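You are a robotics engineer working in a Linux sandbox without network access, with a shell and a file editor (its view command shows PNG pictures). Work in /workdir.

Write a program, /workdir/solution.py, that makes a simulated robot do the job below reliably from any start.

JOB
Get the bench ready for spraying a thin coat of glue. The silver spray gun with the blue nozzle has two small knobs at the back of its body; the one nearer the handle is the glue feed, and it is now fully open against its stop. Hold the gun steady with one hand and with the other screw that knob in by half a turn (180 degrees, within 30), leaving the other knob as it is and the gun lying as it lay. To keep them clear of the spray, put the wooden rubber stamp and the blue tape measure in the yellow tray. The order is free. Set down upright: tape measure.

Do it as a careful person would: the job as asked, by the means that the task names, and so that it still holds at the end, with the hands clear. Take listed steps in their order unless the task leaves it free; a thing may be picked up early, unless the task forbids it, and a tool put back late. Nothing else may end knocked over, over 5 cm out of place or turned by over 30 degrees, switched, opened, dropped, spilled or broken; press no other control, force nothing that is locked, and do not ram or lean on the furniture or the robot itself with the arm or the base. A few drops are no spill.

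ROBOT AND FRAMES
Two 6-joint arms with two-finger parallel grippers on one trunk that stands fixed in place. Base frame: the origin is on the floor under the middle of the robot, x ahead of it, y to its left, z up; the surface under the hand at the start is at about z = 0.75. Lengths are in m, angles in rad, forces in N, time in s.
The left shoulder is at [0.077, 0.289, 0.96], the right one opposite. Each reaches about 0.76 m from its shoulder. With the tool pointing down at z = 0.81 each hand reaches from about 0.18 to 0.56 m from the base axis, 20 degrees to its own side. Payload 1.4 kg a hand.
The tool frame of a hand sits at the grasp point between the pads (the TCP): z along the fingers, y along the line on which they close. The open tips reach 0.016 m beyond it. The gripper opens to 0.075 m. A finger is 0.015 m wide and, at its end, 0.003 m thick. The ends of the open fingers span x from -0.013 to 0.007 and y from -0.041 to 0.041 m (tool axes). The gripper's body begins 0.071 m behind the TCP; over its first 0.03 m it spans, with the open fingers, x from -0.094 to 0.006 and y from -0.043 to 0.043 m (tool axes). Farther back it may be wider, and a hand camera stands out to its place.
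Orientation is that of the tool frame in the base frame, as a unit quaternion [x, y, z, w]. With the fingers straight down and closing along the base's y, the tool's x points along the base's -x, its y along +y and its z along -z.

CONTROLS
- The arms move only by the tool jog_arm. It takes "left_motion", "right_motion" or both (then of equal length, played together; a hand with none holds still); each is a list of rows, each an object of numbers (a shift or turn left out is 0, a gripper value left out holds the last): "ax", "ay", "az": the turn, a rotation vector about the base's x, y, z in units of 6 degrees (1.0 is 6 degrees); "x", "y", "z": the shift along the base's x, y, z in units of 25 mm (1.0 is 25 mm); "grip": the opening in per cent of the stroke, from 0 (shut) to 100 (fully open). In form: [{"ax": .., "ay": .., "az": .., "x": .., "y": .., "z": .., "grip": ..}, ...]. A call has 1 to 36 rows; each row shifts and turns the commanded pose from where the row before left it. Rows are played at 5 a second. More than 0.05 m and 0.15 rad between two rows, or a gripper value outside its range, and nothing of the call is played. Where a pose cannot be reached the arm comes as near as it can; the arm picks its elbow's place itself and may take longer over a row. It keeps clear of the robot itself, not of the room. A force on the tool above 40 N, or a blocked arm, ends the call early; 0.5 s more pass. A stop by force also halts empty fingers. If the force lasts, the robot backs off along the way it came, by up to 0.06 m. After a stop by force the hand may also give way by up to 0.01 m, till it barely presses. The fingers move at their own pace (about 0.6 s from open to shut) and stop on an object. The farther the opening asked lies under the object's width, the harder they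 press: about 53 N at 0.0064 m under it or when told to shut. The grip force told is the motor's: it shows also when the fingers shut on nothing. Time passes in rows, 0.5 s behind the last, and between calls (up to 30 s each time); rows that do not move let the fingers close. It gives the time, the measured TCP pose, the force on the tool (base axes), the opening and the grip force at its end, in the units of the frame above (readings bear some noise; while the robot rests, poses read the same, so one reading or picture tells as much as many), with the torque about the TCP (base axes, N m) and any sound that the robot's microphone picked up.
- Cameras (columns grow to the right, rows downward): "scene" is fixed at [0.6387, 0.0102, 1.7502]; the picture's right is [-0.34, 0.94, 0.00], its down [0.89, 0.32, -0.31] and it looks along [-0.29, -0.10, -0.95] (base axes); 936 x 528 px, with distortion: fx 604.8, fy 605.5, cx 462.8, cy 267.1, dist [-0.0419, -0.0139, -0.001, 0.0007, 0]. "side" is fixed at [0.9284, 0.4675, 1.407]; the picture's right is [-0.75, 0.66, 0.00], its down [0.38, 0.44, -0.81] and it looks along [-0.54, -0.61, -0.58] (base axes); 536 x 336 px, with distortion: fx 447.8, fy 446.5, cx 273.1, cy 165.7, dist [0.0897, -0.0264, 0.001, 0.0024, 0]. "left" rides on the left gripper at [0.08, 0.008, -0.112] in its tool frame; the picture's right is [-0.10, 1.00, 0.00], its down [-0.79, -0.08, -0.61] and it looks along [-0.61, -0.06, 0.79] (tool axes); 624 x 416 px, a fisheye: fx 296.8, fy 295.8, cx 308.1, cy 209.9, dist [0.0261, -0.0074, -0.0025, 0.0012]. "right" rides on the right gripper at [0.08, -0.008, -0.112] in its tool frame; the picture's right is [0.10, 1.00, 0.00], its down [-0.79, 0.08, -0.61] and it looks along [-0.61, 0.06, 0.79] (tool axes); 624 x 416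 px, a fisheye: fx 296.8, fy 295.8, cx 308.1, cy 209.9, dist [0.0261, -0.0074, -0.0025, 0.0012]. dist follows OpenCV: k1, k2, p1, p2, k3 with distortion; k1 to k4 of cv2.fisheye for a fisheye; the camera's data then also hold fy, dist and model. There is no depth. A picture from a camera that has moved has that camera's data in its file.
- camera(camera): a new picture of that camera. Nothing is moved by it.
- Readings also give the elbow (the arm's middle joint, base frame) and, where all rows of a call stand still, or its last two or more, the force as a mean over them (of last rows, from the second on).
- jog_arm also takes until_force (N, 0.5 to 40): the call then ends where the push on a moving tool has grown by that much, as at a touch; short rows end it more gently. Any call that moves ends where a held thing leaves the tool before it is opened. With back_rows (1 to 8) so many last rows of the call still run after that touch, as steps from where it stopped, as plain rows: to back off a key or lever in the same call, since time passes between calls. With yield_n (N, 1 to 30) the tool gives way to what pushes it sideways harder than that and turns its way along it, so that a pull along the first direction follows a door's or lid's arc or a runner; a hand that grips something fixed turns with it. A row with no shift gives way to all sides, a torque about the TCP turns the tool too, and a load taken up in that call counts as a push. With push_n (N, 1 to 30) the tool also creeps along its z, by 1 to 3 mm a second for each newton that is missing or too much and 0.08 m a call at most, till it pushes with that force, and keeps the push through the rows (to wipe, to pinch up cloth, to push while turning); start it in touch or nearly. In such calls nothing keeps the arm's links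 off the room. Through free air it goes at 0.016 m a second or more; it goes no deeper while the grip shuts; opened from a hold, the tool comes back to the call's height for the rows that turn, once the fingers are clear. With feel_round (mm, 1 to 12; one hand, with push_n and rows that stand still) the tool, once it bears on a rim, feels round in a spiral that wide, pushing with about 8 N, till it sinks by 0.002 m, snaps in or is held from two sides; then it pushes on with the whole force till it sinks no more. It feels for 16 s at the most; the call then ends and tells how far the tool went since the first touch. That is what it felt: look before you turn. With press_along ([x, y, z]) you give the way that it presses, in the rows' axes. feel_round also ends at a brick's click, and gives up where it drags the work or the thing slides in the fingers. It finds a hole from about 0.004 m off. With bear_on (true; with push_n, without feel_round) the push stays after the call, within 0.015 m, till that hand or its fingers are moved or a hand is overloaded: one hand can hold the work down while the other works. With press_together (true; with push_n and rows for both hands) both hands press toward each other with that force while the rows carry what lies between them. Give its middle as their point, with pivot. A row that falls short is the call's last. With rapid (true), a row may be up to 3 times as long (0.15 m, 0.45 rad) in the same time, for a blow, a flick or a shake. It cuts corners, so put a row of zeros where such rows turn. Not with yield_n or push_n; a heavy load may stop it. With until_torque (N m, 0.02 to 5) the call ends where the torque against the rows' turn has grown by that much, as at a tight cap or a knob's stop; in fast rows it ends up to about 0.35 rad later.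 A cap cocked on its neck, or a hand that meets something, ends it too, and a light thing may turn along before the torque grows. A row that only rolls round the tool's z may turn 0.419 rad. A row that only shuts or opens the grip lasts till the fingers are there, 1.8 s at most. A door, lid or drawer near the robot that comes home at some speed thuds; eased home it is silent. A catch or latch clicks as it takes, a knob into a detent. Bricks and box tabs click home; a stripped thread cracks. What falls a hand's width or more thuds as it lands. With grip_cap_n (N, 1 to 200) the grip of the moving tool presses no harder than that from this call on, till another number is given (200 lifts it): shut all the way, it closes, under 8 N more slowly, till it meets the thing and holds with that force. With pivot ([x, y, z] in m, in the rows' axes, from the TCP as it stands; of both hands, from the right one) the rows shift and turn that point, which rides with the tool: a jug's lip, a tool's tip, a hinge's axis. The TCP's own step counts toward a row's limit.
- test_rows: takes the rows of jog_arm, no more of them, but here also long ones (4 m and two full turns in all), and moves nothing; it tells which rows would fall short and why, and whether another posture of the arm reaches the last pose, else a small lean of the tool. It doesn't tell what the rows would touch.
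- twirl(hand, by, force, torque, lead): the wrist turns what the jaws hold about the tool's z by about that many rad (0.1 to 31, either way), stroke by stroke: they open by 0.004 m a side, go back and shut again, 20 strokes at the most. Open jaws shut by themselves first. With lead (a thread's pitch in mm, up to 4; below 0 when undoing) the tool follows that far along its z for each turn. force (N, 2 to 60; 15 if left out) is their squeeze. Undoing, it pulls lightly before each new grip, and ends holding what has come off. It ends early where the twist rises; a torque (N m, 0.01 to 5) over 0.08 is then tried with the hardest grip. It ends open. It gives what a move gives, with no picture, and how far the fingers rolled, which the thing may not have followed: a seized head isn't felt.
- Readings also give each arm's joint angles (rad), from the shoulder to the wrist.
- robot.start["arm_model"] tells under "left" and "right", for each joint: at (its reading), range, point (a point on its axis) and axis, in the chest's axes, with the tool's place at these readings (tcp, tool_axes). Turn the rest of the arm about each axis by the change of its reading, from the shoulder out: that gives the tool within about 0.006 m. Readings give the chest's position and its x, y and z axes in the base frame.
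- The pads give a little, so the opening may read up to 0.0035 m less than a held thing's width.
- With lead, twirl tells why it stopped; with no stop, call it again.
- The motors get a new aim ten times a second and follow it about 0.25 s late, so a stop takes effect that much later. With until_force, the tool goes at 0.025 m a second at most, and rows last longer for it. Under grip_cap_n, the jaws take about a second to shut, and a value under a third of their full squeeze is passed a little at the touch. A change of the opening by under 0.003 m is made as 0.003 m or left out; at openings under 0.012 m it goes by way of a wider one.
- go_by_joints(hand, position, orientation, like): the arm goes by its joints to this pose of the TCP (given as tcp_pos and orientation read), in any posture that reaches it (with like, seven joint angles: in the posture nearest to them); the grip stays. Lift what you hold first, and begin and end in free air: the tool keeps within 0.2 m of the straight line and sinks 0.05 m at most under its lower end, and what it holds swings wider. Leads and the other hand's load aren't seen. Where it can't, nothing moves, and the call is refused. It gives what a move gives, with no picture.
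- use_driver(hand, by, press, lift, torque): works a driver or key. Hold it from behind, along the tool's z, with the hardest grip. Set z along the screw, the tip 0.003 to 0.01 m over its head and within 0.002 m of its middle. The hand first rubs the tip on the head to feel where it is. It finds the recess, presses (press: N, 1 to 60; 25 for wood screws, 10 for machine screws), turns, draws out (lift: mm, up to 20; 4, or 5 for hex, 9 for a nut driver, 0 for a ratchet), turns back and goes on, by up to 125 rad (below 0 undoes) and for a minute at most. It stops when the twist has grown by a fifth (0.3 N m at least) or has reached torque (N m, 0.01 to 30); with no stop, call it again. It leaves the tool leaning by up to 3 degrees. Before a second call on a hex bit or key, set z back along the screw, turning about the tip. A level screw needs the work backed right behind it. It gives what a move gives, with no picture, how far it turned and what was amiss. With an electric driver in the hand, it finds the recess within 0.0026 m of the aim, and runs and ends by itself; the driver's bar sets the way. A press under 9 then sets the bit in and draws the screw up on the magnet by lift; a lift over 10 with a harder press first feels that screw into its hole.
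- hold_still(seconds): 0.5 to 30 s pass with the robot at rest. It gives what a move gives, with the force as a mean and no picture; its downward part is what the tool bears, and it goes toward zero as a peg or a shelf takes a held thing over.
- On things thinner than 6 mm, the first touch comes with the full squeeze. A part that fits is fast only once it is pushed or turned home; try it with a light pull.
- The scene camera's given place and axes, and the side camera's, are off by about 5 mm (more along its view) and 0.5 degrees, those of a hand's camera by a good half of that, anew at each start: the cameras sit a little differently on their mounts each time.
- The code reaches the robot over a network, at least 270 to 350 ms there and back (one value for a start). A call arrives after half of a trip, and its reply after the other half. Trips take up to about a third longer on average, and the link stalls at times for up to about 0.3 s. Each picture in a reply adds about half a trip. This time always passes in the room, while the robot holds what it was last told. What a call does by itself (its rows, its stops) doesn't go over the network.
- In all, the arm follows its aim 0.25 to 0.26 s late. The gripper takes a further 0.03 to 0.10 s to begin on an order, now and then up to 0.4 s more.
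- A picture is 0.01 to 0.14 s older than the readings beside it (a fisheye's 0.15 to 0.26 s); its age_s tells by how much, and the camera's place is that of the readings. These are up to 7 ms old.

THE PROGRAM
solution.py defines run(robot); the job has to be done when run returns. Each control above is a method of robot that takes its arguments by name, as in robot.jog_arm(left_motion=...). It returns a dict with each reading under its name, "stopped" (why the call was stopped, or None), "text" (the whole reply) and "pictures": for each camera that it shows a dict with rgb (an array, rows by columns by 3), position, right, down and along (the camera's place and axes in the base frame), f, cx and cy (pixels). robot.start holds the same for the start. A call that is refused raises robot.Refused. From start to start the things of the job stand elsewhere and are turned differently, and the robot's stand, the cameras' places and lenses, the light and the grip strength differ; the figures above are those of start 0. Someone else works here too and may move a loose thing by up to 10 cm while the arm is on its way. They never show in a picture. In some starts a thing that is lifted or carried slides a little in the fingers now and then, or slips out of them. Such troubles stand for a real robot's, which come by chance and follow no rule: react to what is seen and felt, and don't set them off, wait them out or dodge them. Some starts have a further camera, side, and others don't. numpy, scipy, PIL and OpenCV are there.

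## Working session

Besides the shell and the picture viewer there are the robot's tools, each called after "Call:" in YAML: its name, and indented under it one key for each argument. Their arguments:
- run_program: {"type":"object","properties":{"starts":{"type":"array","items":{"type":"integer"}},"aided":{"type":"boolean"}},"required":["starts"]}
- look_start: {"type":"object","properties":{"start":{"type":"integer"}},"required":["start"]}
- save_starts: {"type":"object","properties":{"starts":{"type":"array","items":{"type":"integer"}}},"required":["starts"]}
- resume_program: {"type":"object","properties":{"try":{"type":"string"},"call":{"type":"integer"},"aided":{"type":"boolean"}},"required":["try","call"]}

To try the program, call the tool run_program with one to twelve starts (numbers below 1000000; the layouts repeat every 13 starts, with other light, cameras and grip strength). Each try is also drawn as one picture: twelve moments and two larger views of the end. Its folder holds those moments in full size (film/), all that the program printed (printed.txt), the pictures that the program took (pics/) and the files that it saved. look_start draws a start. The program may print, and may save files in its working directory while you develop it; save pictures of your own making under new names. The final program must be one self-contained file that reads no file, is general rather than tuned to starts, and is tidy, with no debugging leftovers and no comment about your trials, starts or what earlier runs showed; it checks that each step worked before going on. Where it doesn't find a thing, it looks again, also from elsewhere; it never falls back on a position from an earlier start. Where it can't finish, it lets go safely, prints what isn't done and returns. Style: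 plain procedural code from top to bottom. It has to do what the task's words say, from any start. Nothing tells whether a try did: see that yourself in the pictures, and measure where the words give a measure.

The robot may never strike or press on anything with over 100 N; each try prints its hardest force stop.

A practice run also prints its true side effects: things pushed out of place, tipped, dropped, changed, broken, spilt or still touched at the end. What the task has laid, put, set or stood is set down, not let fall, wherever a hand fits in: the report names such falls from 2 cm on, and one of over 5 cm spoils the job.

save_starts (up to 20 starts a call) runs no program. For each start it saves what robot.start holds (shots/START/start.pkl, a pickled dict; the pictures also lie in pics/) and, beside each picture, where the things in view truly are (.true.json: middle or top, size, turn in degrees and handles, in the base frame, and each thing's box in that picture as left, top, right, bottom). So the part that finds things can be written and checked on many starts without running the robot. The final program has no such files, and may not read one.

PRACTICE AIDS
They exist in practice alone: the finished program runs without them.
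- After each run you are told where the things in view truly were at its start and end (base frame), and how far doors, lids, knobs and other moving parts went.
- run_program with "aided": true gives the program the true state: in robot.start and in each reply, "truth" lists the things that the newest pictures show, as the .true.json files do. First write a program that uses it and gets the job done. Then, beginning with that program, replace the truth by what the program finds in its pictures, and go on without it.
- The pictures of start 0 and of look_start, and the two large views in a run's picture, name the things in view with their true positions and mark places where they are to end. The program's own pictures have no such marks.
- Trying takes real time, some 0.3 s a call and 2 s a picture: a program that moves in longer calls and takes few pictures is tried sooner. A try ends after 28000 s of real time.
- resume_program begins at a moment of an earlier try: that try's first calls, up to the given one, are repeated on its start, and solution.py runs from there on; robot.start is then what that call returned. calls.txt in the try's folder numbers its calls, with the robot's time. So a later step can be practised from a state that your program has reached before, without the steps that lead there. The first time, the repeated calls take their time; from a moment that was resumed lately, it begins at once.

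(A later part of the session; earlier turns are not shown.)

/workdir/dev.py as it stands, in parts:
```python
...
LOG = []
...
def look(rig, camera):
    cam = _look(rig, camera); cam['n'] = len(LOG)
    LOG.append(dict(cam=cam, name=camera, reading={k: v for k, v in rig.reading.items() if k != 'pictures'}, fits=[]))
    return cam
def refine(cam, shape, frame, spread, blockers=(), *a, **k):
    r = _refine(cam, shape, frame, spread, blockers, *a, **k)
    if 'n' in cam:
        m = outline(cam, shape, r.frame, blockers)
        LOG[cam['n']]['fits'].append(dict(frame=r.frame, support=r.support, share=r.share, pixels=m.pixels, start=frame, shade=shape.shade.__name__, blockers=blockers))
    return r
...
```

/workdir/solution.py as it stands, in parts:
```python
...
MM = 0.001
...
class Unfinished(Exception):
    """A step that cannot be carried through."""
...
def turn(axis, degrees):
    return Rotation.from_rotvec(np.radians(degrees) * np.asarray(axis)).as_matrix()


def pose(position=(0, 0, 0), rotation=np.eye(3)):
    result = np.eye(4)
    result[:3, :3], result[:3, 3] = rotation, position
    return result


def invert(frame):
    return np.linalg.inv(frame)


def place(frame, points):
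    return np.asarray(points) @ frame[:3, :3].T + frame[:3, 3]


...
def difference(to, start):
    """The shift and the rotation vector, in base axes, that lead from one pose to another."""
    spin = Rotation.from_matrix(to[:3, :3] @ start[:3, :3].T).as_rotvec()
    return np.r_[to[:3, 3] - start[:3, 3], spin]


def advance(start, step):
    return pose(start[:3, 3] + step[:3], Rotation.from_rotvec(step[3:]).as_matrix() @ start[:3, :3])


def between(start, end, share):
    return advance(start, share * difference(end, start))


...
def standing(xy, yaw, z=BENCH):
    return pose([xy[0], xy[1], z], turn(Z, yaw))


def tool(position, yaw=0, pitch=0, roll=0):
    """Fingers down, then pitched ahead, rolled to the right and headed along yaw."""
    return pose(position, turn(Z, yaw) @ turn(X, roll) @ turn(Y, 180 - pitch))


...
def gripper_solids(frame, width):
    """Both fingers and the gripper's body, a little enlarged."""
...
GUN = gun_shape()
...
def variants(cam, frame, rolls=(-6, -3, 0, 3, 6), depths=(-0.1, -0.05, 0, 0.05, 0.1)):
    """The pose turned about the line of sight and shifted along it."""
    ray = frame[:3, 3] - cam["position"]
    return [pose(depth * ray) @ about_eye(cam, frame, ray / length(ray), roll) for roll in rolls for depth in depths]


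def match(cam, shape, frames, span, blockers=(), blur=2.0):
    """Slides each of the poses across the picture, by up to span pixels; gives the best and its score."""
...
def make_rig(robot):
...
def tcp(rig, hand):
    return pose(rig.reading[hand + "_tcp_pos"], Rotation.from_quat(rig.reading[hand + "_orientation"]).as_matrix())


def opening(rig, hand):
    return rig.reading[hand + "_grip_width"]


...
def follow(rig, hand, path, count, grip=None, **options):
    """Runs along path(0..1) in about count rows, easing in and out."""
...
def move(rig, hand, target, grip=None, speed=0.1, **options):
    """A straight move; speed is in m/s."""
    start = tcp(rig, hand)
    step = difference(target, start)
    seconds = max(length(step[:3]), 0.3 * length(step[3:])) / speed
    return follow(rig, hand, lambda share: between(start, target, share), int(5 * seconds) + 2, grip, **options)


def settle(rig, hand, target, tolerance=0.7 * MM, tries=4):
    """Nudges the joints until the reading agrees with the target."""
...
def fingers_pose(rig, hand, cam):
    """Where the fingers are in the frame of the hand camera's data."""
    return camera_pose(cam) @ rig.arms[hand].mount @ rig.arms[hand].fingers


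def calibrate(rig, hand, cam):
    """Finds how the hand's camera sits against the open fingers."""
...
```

```bash
cd /workdir; for s in 7 1; do grep -v "^   t" runs/008_start$s/printed.txt | grep -v "^pic" | cut -c1-120; done; grep "^   t" runs/008_start1/printed.txt | cut -c1-170 | head -24
```

```text
True [  2.2   2.3  -5.2]
  servo err [ -1.3  -3.6   0.4] [  0.0   0.4   0.3]
  servo err [ -1.3  -3.4   0.2] [ -0.2   0.4  -0.3]
  servo err [ -0.5  -2.4  -1.1] [ -0.0   0.9  -0.3]
  servo err [ -0.1   0.3  -0.5] [  0.2   0.9  -0.4]
  servo err [  2.2  -1.8   0.4] [ -0.3  -1.1   0.2]
  servo err [  0.0  -2.1   0.3] [ -0.5  -0.6   0.0]
hook width 0.0078 37.5
True [ -3.4   3.2   7.9]
  servo err [  2.6  -1.0   4.1] [  0.4   1.2   0.5]
  servo err [  0.2  -0.7   0.5] [  0.0   1.0   0.1]
  servo err [  2.4   1.8   0.2] [  0.1   0.6   0.3]
PROBE -25 corner [-22.7   2.2   1.5] closed [-23.0   3.3   2.4] width 0.0073
  servo err [  0.9   0.2  -0.2] [  0.1  -0.1   0.1]
PROBE -23.5 corner [-22.6   0.6   1.3] closed [-24.2  -0.4   1.1] width 0.0104
  servo err [  0.6  -1.3  -0.3] [ -0.0  -0.1   0.2]
PROBE -22 corner [-21.4  -0.9   1.2] closed [-21.9  -0.6   1.7] width 0.0095
  servo err [  0.7  -1.2  -0.2] [ -0.0  -0.3  -0.1]
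PROBE -20.5 corner [-19.7  -0.8   1.3] closed [-20.4  -1.2   2.1] width 0.0155
  servo err [  0.4  -0.3   0.0] [  0.1  -0.0   0.1]
PROBE -19 corner [-18.6   0.1   1.5] closed [-19.2  -1.5   2.1] width 0.0156
  servo err [  1.7  -0.6   0.0] [  0.1  -0.4   0.3]
PROBE -17 corner [-15.2  -0.1   1.5] closed [-15.4  -2.3   2.0] width 0.016
  servo err [  0.7   0.2   1.2] [  0.3  -0.2   0.5]
PROBE -15 corner [-14.2   0.7   2.7] closed [-14.1  -1.7   3.4] width 0.016
  servo err [ -0.1  -0.4   1.0] [ -0.1  -0.0   0.1]
PROBE -13 corner [-13.1  -0.0   2.4] closed [-13.1  -0.0   2.4] width 0.016
  servo err [ -1.6  -0.2   1.7] [ -0.1   0.2   0.1]
PROBE -11 corner [-12.6   0.2   3.2] closed [-12.6   0.2   3.2] width 0.016
  servo err [ -3.0   0.3   1.6] [ -0.2   0.9  -0.0]
PROBE -9 corner [-12.2   0.7   2.9] closed [-12.2   0.7   2.9] width 0.016
True [ -3.6   4.4   0.1]
  servo err [  3.3  -1.5   0.1] [  0.2  -0.1   0.7]
  servo err [  0.8  -3.8  -0.3] [ -0.2   0.5   0.3]
  servo err [ -0.6  -2.8   0.0] [ -0.2   0.2  -0.2]
  servo err [ -1.3  -2.3  -1.2] [  0.3   1.0  -0.4]
  servo err [  2.8  -2.4  -0.2] [  0.0   0.3  -0.1]
  servo err [  0.4  -1.9  -0.4] [  0.3   0.8  -0.3]
hook width 0.007 21.5
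True [ -2.2   0.4   3.0]
  servo err [  1.7  -1.2  -2.6] [  0.8   1.8   0.4]
  servo err [  0.5  -0.8  -1.3] [ -0.2   1.9  -0.1]
  servo err [  0.1  -1.1  -0.4] [ -0.4   1.7  -0.1]
  servo err [  0.7   0.3   1.0] [ -0.0   0.5   0.3]
PROBE -25 corner [-24.4   0.7   2.4] closed [-24.4   1.5   3.0] width 0.0079
  servo err [  0.9  -0.5   0.8] [  0.1  -0.2   0.3]
PROBE -23.5 corner [-22.5  -0.0   2.2] closed [-23.3   0.6   1.8] width 0.01
  servo err [  0.8  -2.6   0.6] [ -0.4  -0.2   0.2]
PROBE -22 corner [-21.1  -2.3   2.1] closed [-20.7  -0.3   2.1] width 0.0161
  servo err [  0.5  -1.6   0.4] [ -0.2  -0.0   0.4]
PROBE -20.5 corner [-20.0  -1.2   1.9] closed [-17.3  -0.8   2.2] width 0.0163
  servo err [  1.6  -1.0   0.2] [ -0.0  -0.5   0.2]
PROBE -19 corner [-17.3  -0.5   1.8] closed [-16.7  -0.8   1.5] width 0.0163
  servo err [ -0.1  -2.7   0.1] [ -0.2   0.0   0.1]
PROBE -17 corner [-17.1  -2.4   1.5] closed [-16.6  -0.9   1.0] width 0.0163
  servo err [ -1.2  -4.1   0.2] [ -0.5   0.4   0.0]
PROBE -15 corner [-16.3  -3.8   1.6] closed [-12.4  -2.4   0.2] width 0.0163
  servo err [ -0.2  -4.7  -0.4] [ -0.7  -0.3  -0.3]
PROBE -13 corner [-13.1  -4.5   1.2] closed [-13.1  -4.5   1.2] width 0.0163
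  servo err [ -1.3  -4.1  -0.4] [ -1.4   0.5  -0.4]
PROBE -11 corner [-12.4  -4.1   1.0] closed [-12.4  -4.1   1.0] width 0.0163
  servo err [ -3.2  -3.8  -0.4] [ -1.3   0.9  -0.5]
PROBE -9 corner [-12.5  -3.8   1.0] closed [-12.5  -3.8   1.0] width 0.0163
   t70 r 4 ask [ -8.0  11.2  38.8 -84.2  -7.1 -10.8] short [ -4.5   5.4   0.1  -5.7  -7.3  -5.6] mm [  0.8  -1.0  -2.4] F [ -4.8  -1.7   0.0]  
   t72 r 2 ask [ -4.5   4.1   2.7  -8.7  -7.4  -5.3] short [ -2.6   4.0   2.6  -2.2  -1.4  -1.6] mm [ -0.6  -1.6  -2.4] F [  0.6   0.5   0.6]  
   t74 r 2 ask [ -3.0   3.6   3.4  -3.2  -2.7   0.0] short [ -0.4   2.9  -4.0  -2.3   2.4  -0.3] mm [  1.5   0.2   0.0] F [ -1.8   1.3   1.5]  
   t76 r 2 ask [ -0.6   1.9  -1.4  -5.7   1.6  -3.5] short [  1.5   2.7   5.0  -5.5   1.5   2.4] mm [ -1.2  -0.0  -2.2] F [  2.0   1.5  -1.4]  
   t78 r 2 ask [  1.2   3.3   3.0  -2.7   0.0   0.0] short [  2.0   3.9  -3.7   1.6   0.8   0.2] mm [ -0.1   0.9  -0.9] F [  0.1   0.0  -0.5]  
   t86 r 3 ask [ -2.6   1.2  13.5 -28.2   3.4  -2.2] short [ -1.0   2.0   1.1  -1.6  -0.4  -0.1] mm [ -0.2  -0.6  -1.1] F [ -1.8   0.8   1.3]  
   t88 r 2 ask [ -1.3   1.6   1.7  -2.1  -1.1   0.0] short [ -1.8   2.5  -1.2   1.7  -1.8   0.0] mm [ -0.1  -0.7  -1.0] F [ -0.1   0.3   1.9]  
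   t90 r 2 ask [ -1.7   1.6   1.0  -1.2  -1.7   0.0] short [ -1.6   1.4   1.5  -1.4  -1.6   0.1] mm [ -0.2  -0.7  -1.0] F [ -1.3   0.1   1.4]  
   t92 r 2 ask [ -1.6   1.5   1.1  -0.9  -1.6   0.0] short [ -1.3   2.2  -0.3   2.6   0.5   2.3] mm [ -0.5  -1.0  -1.1] F [ -0.4   0.6   0.1]  
   t93 r 2 ask [ -1.5   1.6   1.1   0.0   0.0   0.0] short [ -1.5   1.0   1.3   0.1  -0.5  -2.0] mm [ -0.3  -1.0  -0.8] F [ -1.3   0.3   1.1]  
   t101 r 2 ask [ -1.5   6.8  -9.2   1.0 -12.3   1.3] short [  2.1   6.2  -2.2  -2.9  -2.9   2.7] mm [ -0.3   1.6  -2.2] F [ -4.2  -1.2   1.3]  
   t103 r 2 ask [  1.5   4.1   2.0  -7.8  -4.8   0.0] short [  1.2   1.9   2.5  -5.7  -5.2   0.3] mm [ -0.5   1.3  -1.4] F [ -1.1  -0.3   2.4]  
   t105 r 2 ask [  1.5   2.6   1.3  -4.4  -4.2   0.0] short [  1.0   2.5   1.4  -4.6  -4.4  -0.5] mm [ -0.4   1.1  -1.4] F [  1.3   1.0   2.5]  
   t107 r 2 ask [  1.1   2.6   1.3  -4.5  -4.3   0.0] short [  0.4   3.4  -1.6  -0.4  -4.5   1.8] mm [ -0.3   0.9  -1.4] F [ -1.2   0.6   3.1]  
   t109 r 2 ask [  0.4   2.5   0.6  -3.3  -4.5   3.2] short [  0.3   0.8   4.3  -7.3  -4.1   2.7] mm [ -0.4   0.8  -1.3] F [ -0.1   0.4   4.1]  
   t116 r 2 ask [ -1.4   8.9 -13.3  12.4  -7.3  -0.2] short [ -0.1   4.4  -3.7   1.6  -3.3  -1.3] mm [  0.0   0.5  -1.3] F [ -6.1  -3.4   2.7]  
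   t118 r 2 ask [  0.0   2.5   0.6  -3.8  -4.0   0.0] short [  0.7   3.3  -1.2  -1.2  -1.0   4.7] mm [ -0.2   0.7  -1.3] F [ -0.8  -0.8   2.9]  
   t120 r 2 ask [  0.0   2.6   0.4  -3.2  -2.0   0.0] short [  0.0   2.6   0.4  -3.2  -2.0   0.0] mm [ -0.0   0.3  -1.2] F [ -0.4   0.6   3.0]  
   t122 r 2 ask [  0.0   2.6   0.4  -3.2  -2.0   0.0] short [ -0.7   0.8   4.4  -8.0  -3.7  -0.7] mm [ -0.0   0.2  -1.2] F [ -1.7   0.0   4.9]  
   t124 r 2 ask [  0.0   2.2   1.1  -3.8  -2.9   0.0] short [ -1.1   2.1   0.4  -3.1  -2.9   0.9] mm [  0.2   0.1  -1.0] F [ -4.7  -2.3   4.1]  
   t131 r 3 ask [  1.1   7.4 -11.7  19.0  -1.4   6.6] short [  1.4   2.6  -0.7   5.3   4.4   3.5] mm [ -1.3  -0.6  -1.2] F [ -4.1  -2.5   3.0]  
   t133 r 2 ask [  0.8   1.3   1.8   2.3   2.5   0.0] short [ -1.2   0.6   1.9   2.0   0.2   0.4] mm [ -0.9  -1.2  -1.0] F [ -4.7  -3.0   5.0]  
   t135 r 2 ask [ -1.0   0.9   1.5   2.5   0.0   3.2] short [  0.2   1.2  -0.2   4.2  -3.7  -3.2] mm [ -1.2  -0.0  -0.9] F [ -2.1  -1.2   5.1]  
   t137 r 2 ask [  0.5   0.9   0.9   2.8  -1.8   0.0] short [ -1.1  -0.4   3.4  -0.4  -3.1   2.9] mm [ -1.0  -0.5  -0.9] F [ -5.7  -3.4   6.0]  
```

```bash
cd /workdir; cat > src/g_knob.py <<'EOF'


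# ---------------------------------------------------------------------- the glue knob
# The knob lies too near the bench to be taken end on. The right hand takes it from above with
# the corners of its fingertips, behind the other knob, and rolls about the knob's axis in short
# strokes, while the left hand holds the gun by its hook. Poses here are in the gun's frame.

HALF_TURN = 180
SWING = 15
KNOB_WIDTH = (14 * MM, 19 * MM)
KNOB_OPENING = 24 * MM
TIP_CORNER = np.array([-5.9, 0, 16]) * MM


def knob_grasp(roll, back=0, up=0):
    corner = np.array([-16.8 - back, 0, 2.8 + up]) * MM
    return pose(rotation=turn(X, roll)) @ tool(corner, pitch=24) @ pose(-TIP_CORNER)


def hook_grasp(back=0):
    return tool(np.array([45, 47.5, 0.7]) * MM, pitch=4, roll=-50) @ pose(np.array([3, 0, -11 - back]) * MM)


def sight_gun(rig, hand, gun, span=24):
    """The gun as this hand's camera places it, and the pose of the fingers on the gun."""
    for _ in range(2):
        cam = look(rig, hand)
        fingers = fingers_pose(rig, hand, cam)
        blockers = gripper_solids(fingers, opening(rig, hand))
        if hand == "right":
            blockers += gripper_solids(gun @ hook_grasp(), opening(rig, "left"))
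        if span > 30:
            start, _ = match(cam, GUN, variants(cam, gun), span, blockers)
            fits = [refine(cam, GUN, start, [12 * MM] * 3 + [0.06] * 3, blockers)]
        else:
            start, _ = match(cam, GUN, [gun], span, blockers)
            fits = [refine(cam, GUN, frame, [5 * MM] * 3 + [0.015] * 3, blockers, prior=gun) for frame in (gun, start)]
        found = max(fits, key=lambda fit: fit.support)
        if found.support > 0.38:
            return found.frame, invert(found.frame) @ fingers
        span = 70
    raise Unfinished(f"the {hand} hand's camera has lost the gun")


def on_gun(rig, hand, gun, grasp):
    """The tool pose that puts the fingers at this grasp."""
    return gun @ grasp @ invert(rig.arms[hand].fingers)


def steer(rig, hand, gun, grasp, tolerance, grip=None, speed=0.06, tries=4):
    """Brings the fingers to a pose on the gun by sight; gives the gun and whether they got there."""
    move(rig, hand, on_gun(rig, hand, gun, grasp), grip, speed)
    for attempt in range(tries):
        if attempt:
            settle(rig, hand, on_gun(rig, hand, gun, grasp), min(tolerance) * MM / 2, tries=2)
        gun, fingers = sight_gun(rig, hand, gun)
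        error = place(fingers, TIP_CORNER) - place(grasp, TIP_CORNER)
        if np.all(abs(error) < np.array(tolerance) * MM):
            return gun, True
    return gun, False


def hold_gun(rig, gun):
    """Pinches the gun's hook with the left hand; gives the gun as that hand sees it."""
    move(rig, "left", on_gun(rig, "left", gun, hook_grasp(70)))
    gun, _ = sight_gun(rig, "left", gun, span=50)
    for _ in range(3):
        gun, _ = steer(rig, "left", gun, hook_grasp(14), (3, 2, 2), grip=16 * MM)
        gun, there = steer(rig, "left", gun, hook_grasp(), (4, 3, 2.5), speed=0.03, tries=3)
        if there and 4 * MM < set_grip(rig, "left", 0, 25) < 11 * MM:
            return gun
        set_grip(rig, "left", 16 * MM)
    raise Unfinished("the gun's hook could not be gripped")


def roll_of(fingers):
    return np.degrees(np.arctan2(fingers[2, 1], fingers[1, 1]))


def stroke(rig, gun, bend, degrees):
    """One grip and turn of the knob. Gives the gun and the angle by which the knob has turned.

    bend is how far the arm's readings stray from the truth over a full swing.
    """
    first = -degrees / 2
    gun, _ = steer(rig, "right", gun, knob_grasp(first, 8, 2), (2.5, 1.5, 1.8))
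    gun, there = steer(rig, "right", gun, knob_grasp(first), (2.2, 2.5, 1.8), speed=0.02, tries=3)
    turned = 0.0
    if there and KNOB_WIDTH[0] < set_grip(rig, "right", 0, 20) < KNOB_WIDTH[1]:
        start, before = sight_gun(rig, "right", gun)
        end = advance(start, bend * degrees / (2 * SWING))
        follow(rig, "right", lambda share: on_gun(
            rig, "right", between(start, end, share), pose(rotation=turn(X, share * degrees)) @ before), 10)
        gun, after = sight_gun(rig, "right", end)
        turned = roll_of(after) - roll_of(before)
        if opening(rig, "right") < KNOB_WIDTH[0]:
            turned /= 2
    set_grip(rig, "right", KNOB_OPENING)
    move(rig, "right", on_gun(rig, "right", gun, knob_grasp(first + turned, 8, 2)), speed=0.03)
    return advance(gun, -bend * turned / (2 * SWING)), turned


def turn_knob(rig, gun):
    move(rig, "right", on_gun(rig, "right", gun, knob_grasp(0, 25, 45)))
    gun, _ = sight_gun(rig, "right", gun, span=50)
    ahead, _ = steer(rig, "right", gun, knob_grasp(SWING, 10, 10), (3, 3, 3), grip=KNOB_OPENING)
    gun, _ = steer(rig, "right", ahead, knob_grasp(-SWING, 10, 10), (3, 3, 3))
    bend = difference(ahead, gun)
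    for _ in range(14):
        left = HALF_TURN - rig.turned
        if left < 7:
            return gun
        gun, turned = stroke(rig, gun, bend, min(2 * SWING, left))
        rig.turned += turned
    raise Unfinished("the knob could not be turned all the way")
EOF
cat > x3.py <<'EOF'


def run(robot):
    rig = make_rig(robot); rig.turned = 0
    G = pose([0.537, -0.107, 0.765], turn(Z, 21) @ turn(Y, -4))
    move(rig, 'right', tool([0.36, -0.22, 0.93], 10, 15))
    move(rig, 'left', tool([0.45, 0.08, 0.93], 21, 15, -35))
    print(calibrate(rig, 'left', look(rig, 'left')), rig.arms['left'].fingers[:3, 3] * 1000)
    print(calibrate(rig, 'right', look(rig, 'right')), rig.arms['right'].fingers[:3, 3] * 1000)
    gl = hold_gun(rig, G)
    gr = turn_knob(rig, G)
    move(rig, 'right', gr @ knob_grasp(0, 25, 60))
    set_grip(rig, 'left', 0.016)
    move(rig, 'left', gl @ hook_grasp(70))
    print('TURNED', rig.turned)
EOF
cat >> dev.py <<'EOF'
_set_grip = set_grip
def set_grip(rig, hand, width, force=200):
    w = _set_grip(rig, hand, width, force)
    if width < 0.004: print('  grip', hand, '%.1f mm %.0f N' % (w * 1000, rig.reading[hand + '_grip_force']), rig.reading['stopped'] or '')
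    return w
if 'sight_gun' in globals():
    _sight, _stroke = sight_gun, stroke
    def sight_gun(rig, hand, gun, span=24):
        g, f = _sight(rig, hand, gun, span); e = LOG[-1]
        print('  pic', len(LOG) - 1, hand[0], 'sup', [round(float(x['support']), 2) for x in e['fits']], 'moved', difference(g, gun) * 1000, 'corner', place(f, TIP_CORNER) * 1000, 'roll %.1f' % roll_of(f), 'read %.1f' % roll_of(standing((0, 0), -21, 0) @ tcp(rig, hand)), 'w %.1f' % (opening(rig, hand) * 1000), 'F', np.array(rig.reading[hand + '_contact_force']))
        return g, f
    def stroke(rig, gun, bend, degrees):
        g, t = _stroke(rig, gun, bend, degrees); print('STROKE asked %.1f turned %.1f sum %.1f' % (degrees, t, rig.turned + t), 'bend', bend * 1000); return g, t
EOF
cat src/[a-dg]_*.py x3.py dev.py > solution.py
```

```text
(no output)
```

Call:
run_program:
  starts: [7,1]

```text
start 7: the program crashed; ended at 438 s after 296 calls; force stops 0; side effects: glue gun is still touched; picture: runs/009_start7/film.png
truly, at the start (base frame, m): glue spray gun middle [0.618, -0.128, 0.771], turned 21.0 degrees; glue flow knob middle [0.527, -0.111, 0.765], turned to 360.0 degrees (shut 0.0, open 360.0); check stamp middle [0.307, -0.232, 0.789], turned -124.0 degrees; pad tray top [0.314, -0.051, 0.754], turned -145.0 degrees; tape measure middle [0.469, 0.133, 0.783], turned 50.0 degrees; heel pad tray middle [0.314, -0.051, 0.77], turned -145.0 degrees; spray width knob middle [0.527, -0.088, 0.765], turned to 180.0 degrees (shut 0.0, open 180.0); spray gun trigger middle [0.624, -0.126, 0.771], turned to -0.0 degrees (shut 0.0, open 16.0); crumpled film scrap middle [0.718, -0.259, 0.755]; blue crate lid middle [0.658, -0.495, 0.757], turned -90.0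 degrees; woven sack of foam blanks middle [0.708, -0.491, 0.824], turned -89.0 degrees
truly, at the end (base frame, m): glue spray gun middle [0.62, -0.128, 0.771], turned 19.0 degrees; glue flow knob middle [0.53, -0.109, 0.765], turned to 360.0 degrees (shut 0.0, open 360.0); check stamp middle [0.307, -0.232, 0.789], turned -124.0 degrees; pad tray top [0.314, -0.051, 0.754], turned -145.0 degrees; tape measure middle [0.469, 0.133, 0.783], turned 50.0 degrees; spray width knob middle [0.53, -0.086, 0.765], turned to 180.0 degrees (shut 0.0, open 180.0); spray gun trigger middle [0.627, -0.127, 0.771], turned to -0.0 degrees (shut 0.0, open 16.0); heel pad tray middle [0.314, -0.051, 0.77], turned -145.0 degrees; medium foam insole middle [0.696, 0.176, 0.755], turned -179.0 degrees; medium foam insole middle [0.7, 0.179, 0.758], turned -180.0 degrees; crumpled film scrap middle [0.718, -0.259, 0.755]; rubber band middle [0.784, -0.178, 0.756], turned -75.0 degrees; rubber band middle [0.827, -0.181, 0.756], turned -75.0 degrees; blue crate lid middle [0.658, -0.495, 0.757], turned -90.0 degrees; medium foam insole middle [0.872, 0.268, 0.763], turned 173.0 degrees; woven sack of foam blanks middle [0.708, -0.491, 0.824], turned -89.0 degrees
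truly, parts that move: glue flow knob turns from 0 (shut) to 360 (open) degrees: 360 at the start, 359.4 to 360 on the way, 360 at the end; spray width knob turns from 0 (shut) to 180 (open) degrees: 180 at the start, 180 to 180 on the way, 180 at the end; spray gun trigger turns from 0 (shut) to 16 (open) degrees: -0 at the start, -0 to -0 on the way, -0 at the end
 [  0.1   0.7   0.4  -0.6   1.3  -0.0] corner [-29.0  -3.0   4.8] roll -16.2 read -12.8 w 24.0 F [  1.6   0.8  -0.8]
  pic 89 r sup [0.91, 0.91] moved [ -0.5   0.1  -0.3   0.5   3.2   3.3] corner [-26.2  -2.5   6.2] roll -16.4 read -13.0 w 24.0 F [ -1.3  -1.4  -0.7]
  pic 90 r sup [0.84, 0.84] moved [  0.8  -0.8  -0.6  -0.0   1.6  -1.4] corner [-18.9  -0.8   6.1] roll -16.2 read -12.8 w 24.0 F [  0.4   0.5   0.5]
  pic 91 r sup [0.85, 0.85] moved [ -0.2  -0.3   0.0  -1.3   0.5  -2.5] corner [-19.2  -2.7   4.0] roll -16.0 read -12.5 w 24.0 F [  1.0   0.5  -1.0]
  pic 92 r sup [0.88, 0.88] moved [  0.0  -0.5   0.1   0.8  -2.6  -0.1] corner [-18.9  -3.0   3.3] roll -16.1 read -12.8 w 24.0 F [ -1.5  -0.3   1.9]
STROKE asked 30.0 turned 0.0 sum 0.0 bend [  2.2  -3.4   5.9  -6.7  15.8  10.4]
  pic 93 r sup [0.91, 0.91] moved [  0.9   0.8   0.3   1.4  -4.8   2.0] corner [-29.5  -2.7   4.0] roll -15.9 read -12.4 w 24.0 F [ -2.5  -1.8  -0.1]
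  pic 94 r sup [0.89, 0.89] moved [ -0.8   0.8  -0.1  -1.9   0.8  -0.5] corner [-28.0  -3.4   5.3] roll -16.1 read -12.7 w 24.0 F [  3.4   1.1  -0.9]
  pic 95 r sup [0.87, 0.87] moved [ -0.5   0.9   0.1   0.6   2.6   2.1] corner [-28.0  -3.1   5.2] roll -16.2 read -12.8 w 24.0 F [  5.4   2.2  -0.9]
  pic 96 r sup [0.88, 0.88] moved [ -0.1  -0.7  -0.1   1.2   0.1  -0.0] corner [-28.1  -2.3   5.1] roll -16.4 read -13.0 w 24.0 F [  0.4   0.1  -0.2]
  pic 97 r sup [0.88, 0.88] moved [  0.5  -1.1  -0.3  -0.7   1.4  -3.5] corner [-21.3  -1.5   4.0] roll -16.1 read -12.7 w 24.0 F [ -2.4  -1.1   0.1]
  pic 98 r sup [0.87, 0.87] moved [  0.1  -0.2   0.1  -1.7   2.0  -1.0] corner [-18.8  -2.8   3.5] roll -16.0 read -12.7 w 24.0 F [  3.7   2.2  -1.4]
  pic 99 r sup [0.86, 0.86] moved [ -0.0   0.2  -0.2  -0.0   0.6  -2.0] corner [-19.3  -3.2   3.6] roll -16.0 read -12.6 w 24.0 F [ -2.2  -2.0   1.1]
STROKE asked 30.0 turned 0.0 sum 0.0 bend [  2.2  -3.4   5.9  -6.7  15.8  10.4]
Traceback (most recent call last):
  File "solution.py", line 629, in run
    try: _run(robot)
         ~~~~^^^^^^^
  File "solution.py", line 598, in run
    gr = turn_knob(rig, G)
  File "solution.py", line 587, in turn_knob
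    raise Unfinished("the knob could not be turned all the way")
<run_path>.Unfinished: the knob could not be turned all the way

start 1: the program ran to its end; ended at 321 s after 189 calls; force stops 0; side effects: none; picture: runs/009_start1/film.png
truly, at the start (base frame, m): glue spray gun middle [0.618, -0.128, 0.771], turned 21.0 degrees; glue flow knob middle [0.527, -0.111, 0.765], turned to 360.0 degrees (shut 0.0, open 360.0); check stamp middle [0.304, -0.244, 0.789], turned -137.0 degrees; pad tray top [0.33, -0.047, 0.754], turned -101.0 degrees; tape measure middle [0.405, 0.149, 0.783], turned -94.0 degrees; heel pad tray middle [0.33, -0.047, 0.77], turned -101.0 degrees; spray width knob middle [0.527, -0.088, 0.765], turned to 180.0 degrees (shut 0.0, open 180.0); spray gun trigger middle [0.624, -0.126, 0.771], turned to -0.0 degrees (shut 0.0, open 16.0); medium foam insole middle [0.696, 0.176, 0.755], turned -179.0 degrees; medium foam insole middle [0.7, 0.179, 0.758], turned -180.0 degrees; crumpled film scrap middle [0.718, -0.259, 0.755]
truly, at the end (base frame, m): glue spray gun middle [0.628, -0.135, 0.771], turned 19.0 degrees; glue flow knob middle [0.539, -0.115, 0.765], turned to 201.3 degrees (shut 0.0, open 360.0); check stamp middle [0.304, -0.244, 0.789], turned -137.0 degrees; pad tray top [0.33, -0.047, 0.754], turned -101.0 degrees; tape measure middle [0.405, 0.149, 0.783], turned -94.0 degrees; spray width knob middle [0.539, -0.093, 0.765], turned to 180.0 degrees (shut 0.0, open 180.0); spray gun trigger middle [0.635, -0.134, 0.771], turned to -0.0 degrees (shut 0.0, open 16.0); heel pad tray middle [0.33, -0.047, 0.77], turned -101.0 degrees; medium foam insole middle [0.696, 0.176, 0.755], turned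 -179.0 degrees; medium foam insole middle [0.7, 0.179, 0.758], turned -180.0 degrees; crumpled film scrap middle [0.718, -0.259, 0.755]; rubber band middle [0.784, -0.178, 0.756], turned -75.0 degrees; rubber band middle [0.827, -0.181, 0.756], turned -75.0 degrees; blue crate lid middle [0.658, -0.495, 0.757], turned -90.0 degrees; medium foam insole middle [0.872, 0.268, 0.763], turned 173.0 degrees; woven sack of foam blanks middle [0.708, -0.491, 0.824], turned -89.0 degrees
truly, parts that move: glue flow knob turns from 0 (shut) to 360 (open) degrees: 360 at the start, 201.3 to 360 on the way, 201.3 at the end; spray width knob turns from 0 (shut) to 180 (open) degrees: 180 at the start, 180 to 180 on the way, 180 at the end; spray gun trigger turns from 0 (shut) to 16 (open) degrees: -0 at the start, -0 to -0 on the way, -0 at the end
0.6   0.4   1.2   1.8   1.2] corner [-24.2   0.9   3.3] roll -15.1 read -17.0 w 24.3 F [  1.7   0.1   1.9]
  pic 59 r sup [0.82, 0.82] moved [  0.6  -0.6   0.0  -1.3  -0.7  -5.3] corner [-17.5   2.2   1.9] roll -14.8 read -16.8 w 24.3 F [ -2.1  -1.4  -0.9]
  grip right 16.1 mm 18 N 
  pic 60 r sup [0.84, 0.84] moved [  0.3   1.2  -0.4  -0.7   0.4  -0.0] corner [-18.2  -1.2   3.0] roll -15.4 read -17.3 w 16.1 F [  0.1  -0.5  -0.1]
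   t269 r 10 ask [-99.0   0.2  -6.5   6.4 -99.0  25.6] short [-29.7  32.1  -8.2 -28.4 -71.0   5.4] mm [  4.2  -1.8  -8.6] F [ -0.4   0.3   0.9] stopped in row 8 (right hand): the held thing left the tool; the commanded pose is now the measured one 
  pic 61 r sup [0.83, 0.83] moved [ -0.1   1.3   0.6  -3.5  -7.2   1.9] corner [-21.2  -2.0   9.8] roll 11.3 read 9.8 w 0.0 F [ -0.4   0.3   0.9]
STROKE asked 30.0 turned 13.3 sum 116.2 bend [  1.2   0.1  -2.9   3.8  40.4  -1.5]
  pic 62 r sup [0.84, 0.84] moved [ -1.8   0.4   1.8  -2.0  -9.3  -2.7] corner [-21.7   0.0   4.1] roll -14.5 read -16.6 w 24.0 F [  0.4  -0.1  -0.2]
  pic 63 r sup [0.86, 0.86] moved [  0.1   0.1   0.1  -0.4  -4.5  -0.2] corner [-24.0   0.9   4.1] roll -14.8 read -17.0 w 24.0 F [  0.5  -0.9   0.0]
  pic 64 r sup [0.84, 0.84] moved [  0.9   0.1   0.0   1.7  -1.4  -3.5] corner [-17.0   0.5   1.8] roll -15.2 read -17.3 w 24.0 F [  0.6   1.6  -1.2]
  grip right 16.3 mm 16 N 
  pic 65 r sup [0.79, 0.79] moved [  0.2  -0.3  -0.3   0.9  -0.9   1.6] corner [-17.3  -1.5   2.6] roll -15.9 read -18.0 w 16.3 F [  1.4   1.4  -0.4]
  pic 66 r sup [0.87, 0.86] moved [  0.1  -0.4   0.7   2.5 -11.4   1.1] corner [-18.1  -0.7   1.9] roll 13.8 read 12.4 w 16.3 F [  3.2   1.4  -0.2]
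STROKE asked 30.0 turned 29.7 sum 145.8 bend [  1.2   0.1  -2.9   3.8  40.4  -1.5]
  pic 67 r sup [0.81, 0.81] moved [ -0.5   0.3  -1.2  -1.6  10.7   2.8] corner [-24.1   0.0   4.2] roll -14.8 read -16.8 w 24.3 F [ -2.8  -1.3   0.1]
  pic 68 r sup [0.8, 0.8] moved [  0.5  -1.4   0.5   0.7  -0.1  -3.0] corner [-14.8   1.3   3.2] roll -15.0 read -17.0 w 24.3 F [ -1.0   0.2  -0.1]
  grip right 16.3 mm 16 N 
  pic 69 r sup [0.8, 0.8] moved [ -0.0   0.7  -0.1  -0.2   2.1  -0.9] corner [-15.0  -0.7   3.7] roll -15.3 read -17.3 w 16.3 F [  0.7   1.0  -0.3]
  pic 70 r sup [0.86, 0.86] moved [  0.5   0.4   0.7   1.4 -10.1   1.1] corner [-16.8  -0.9   3.9] roll 14.9 read 13.7 w 16.1 F [  0.4   1.2   0.4]
STROKE asked 30.0 turned 30.2 sum 176.1 bend [  1.2   0.1  -2.9   3.8  40.4  -1.5]
TURNED 176.05649374182167
```

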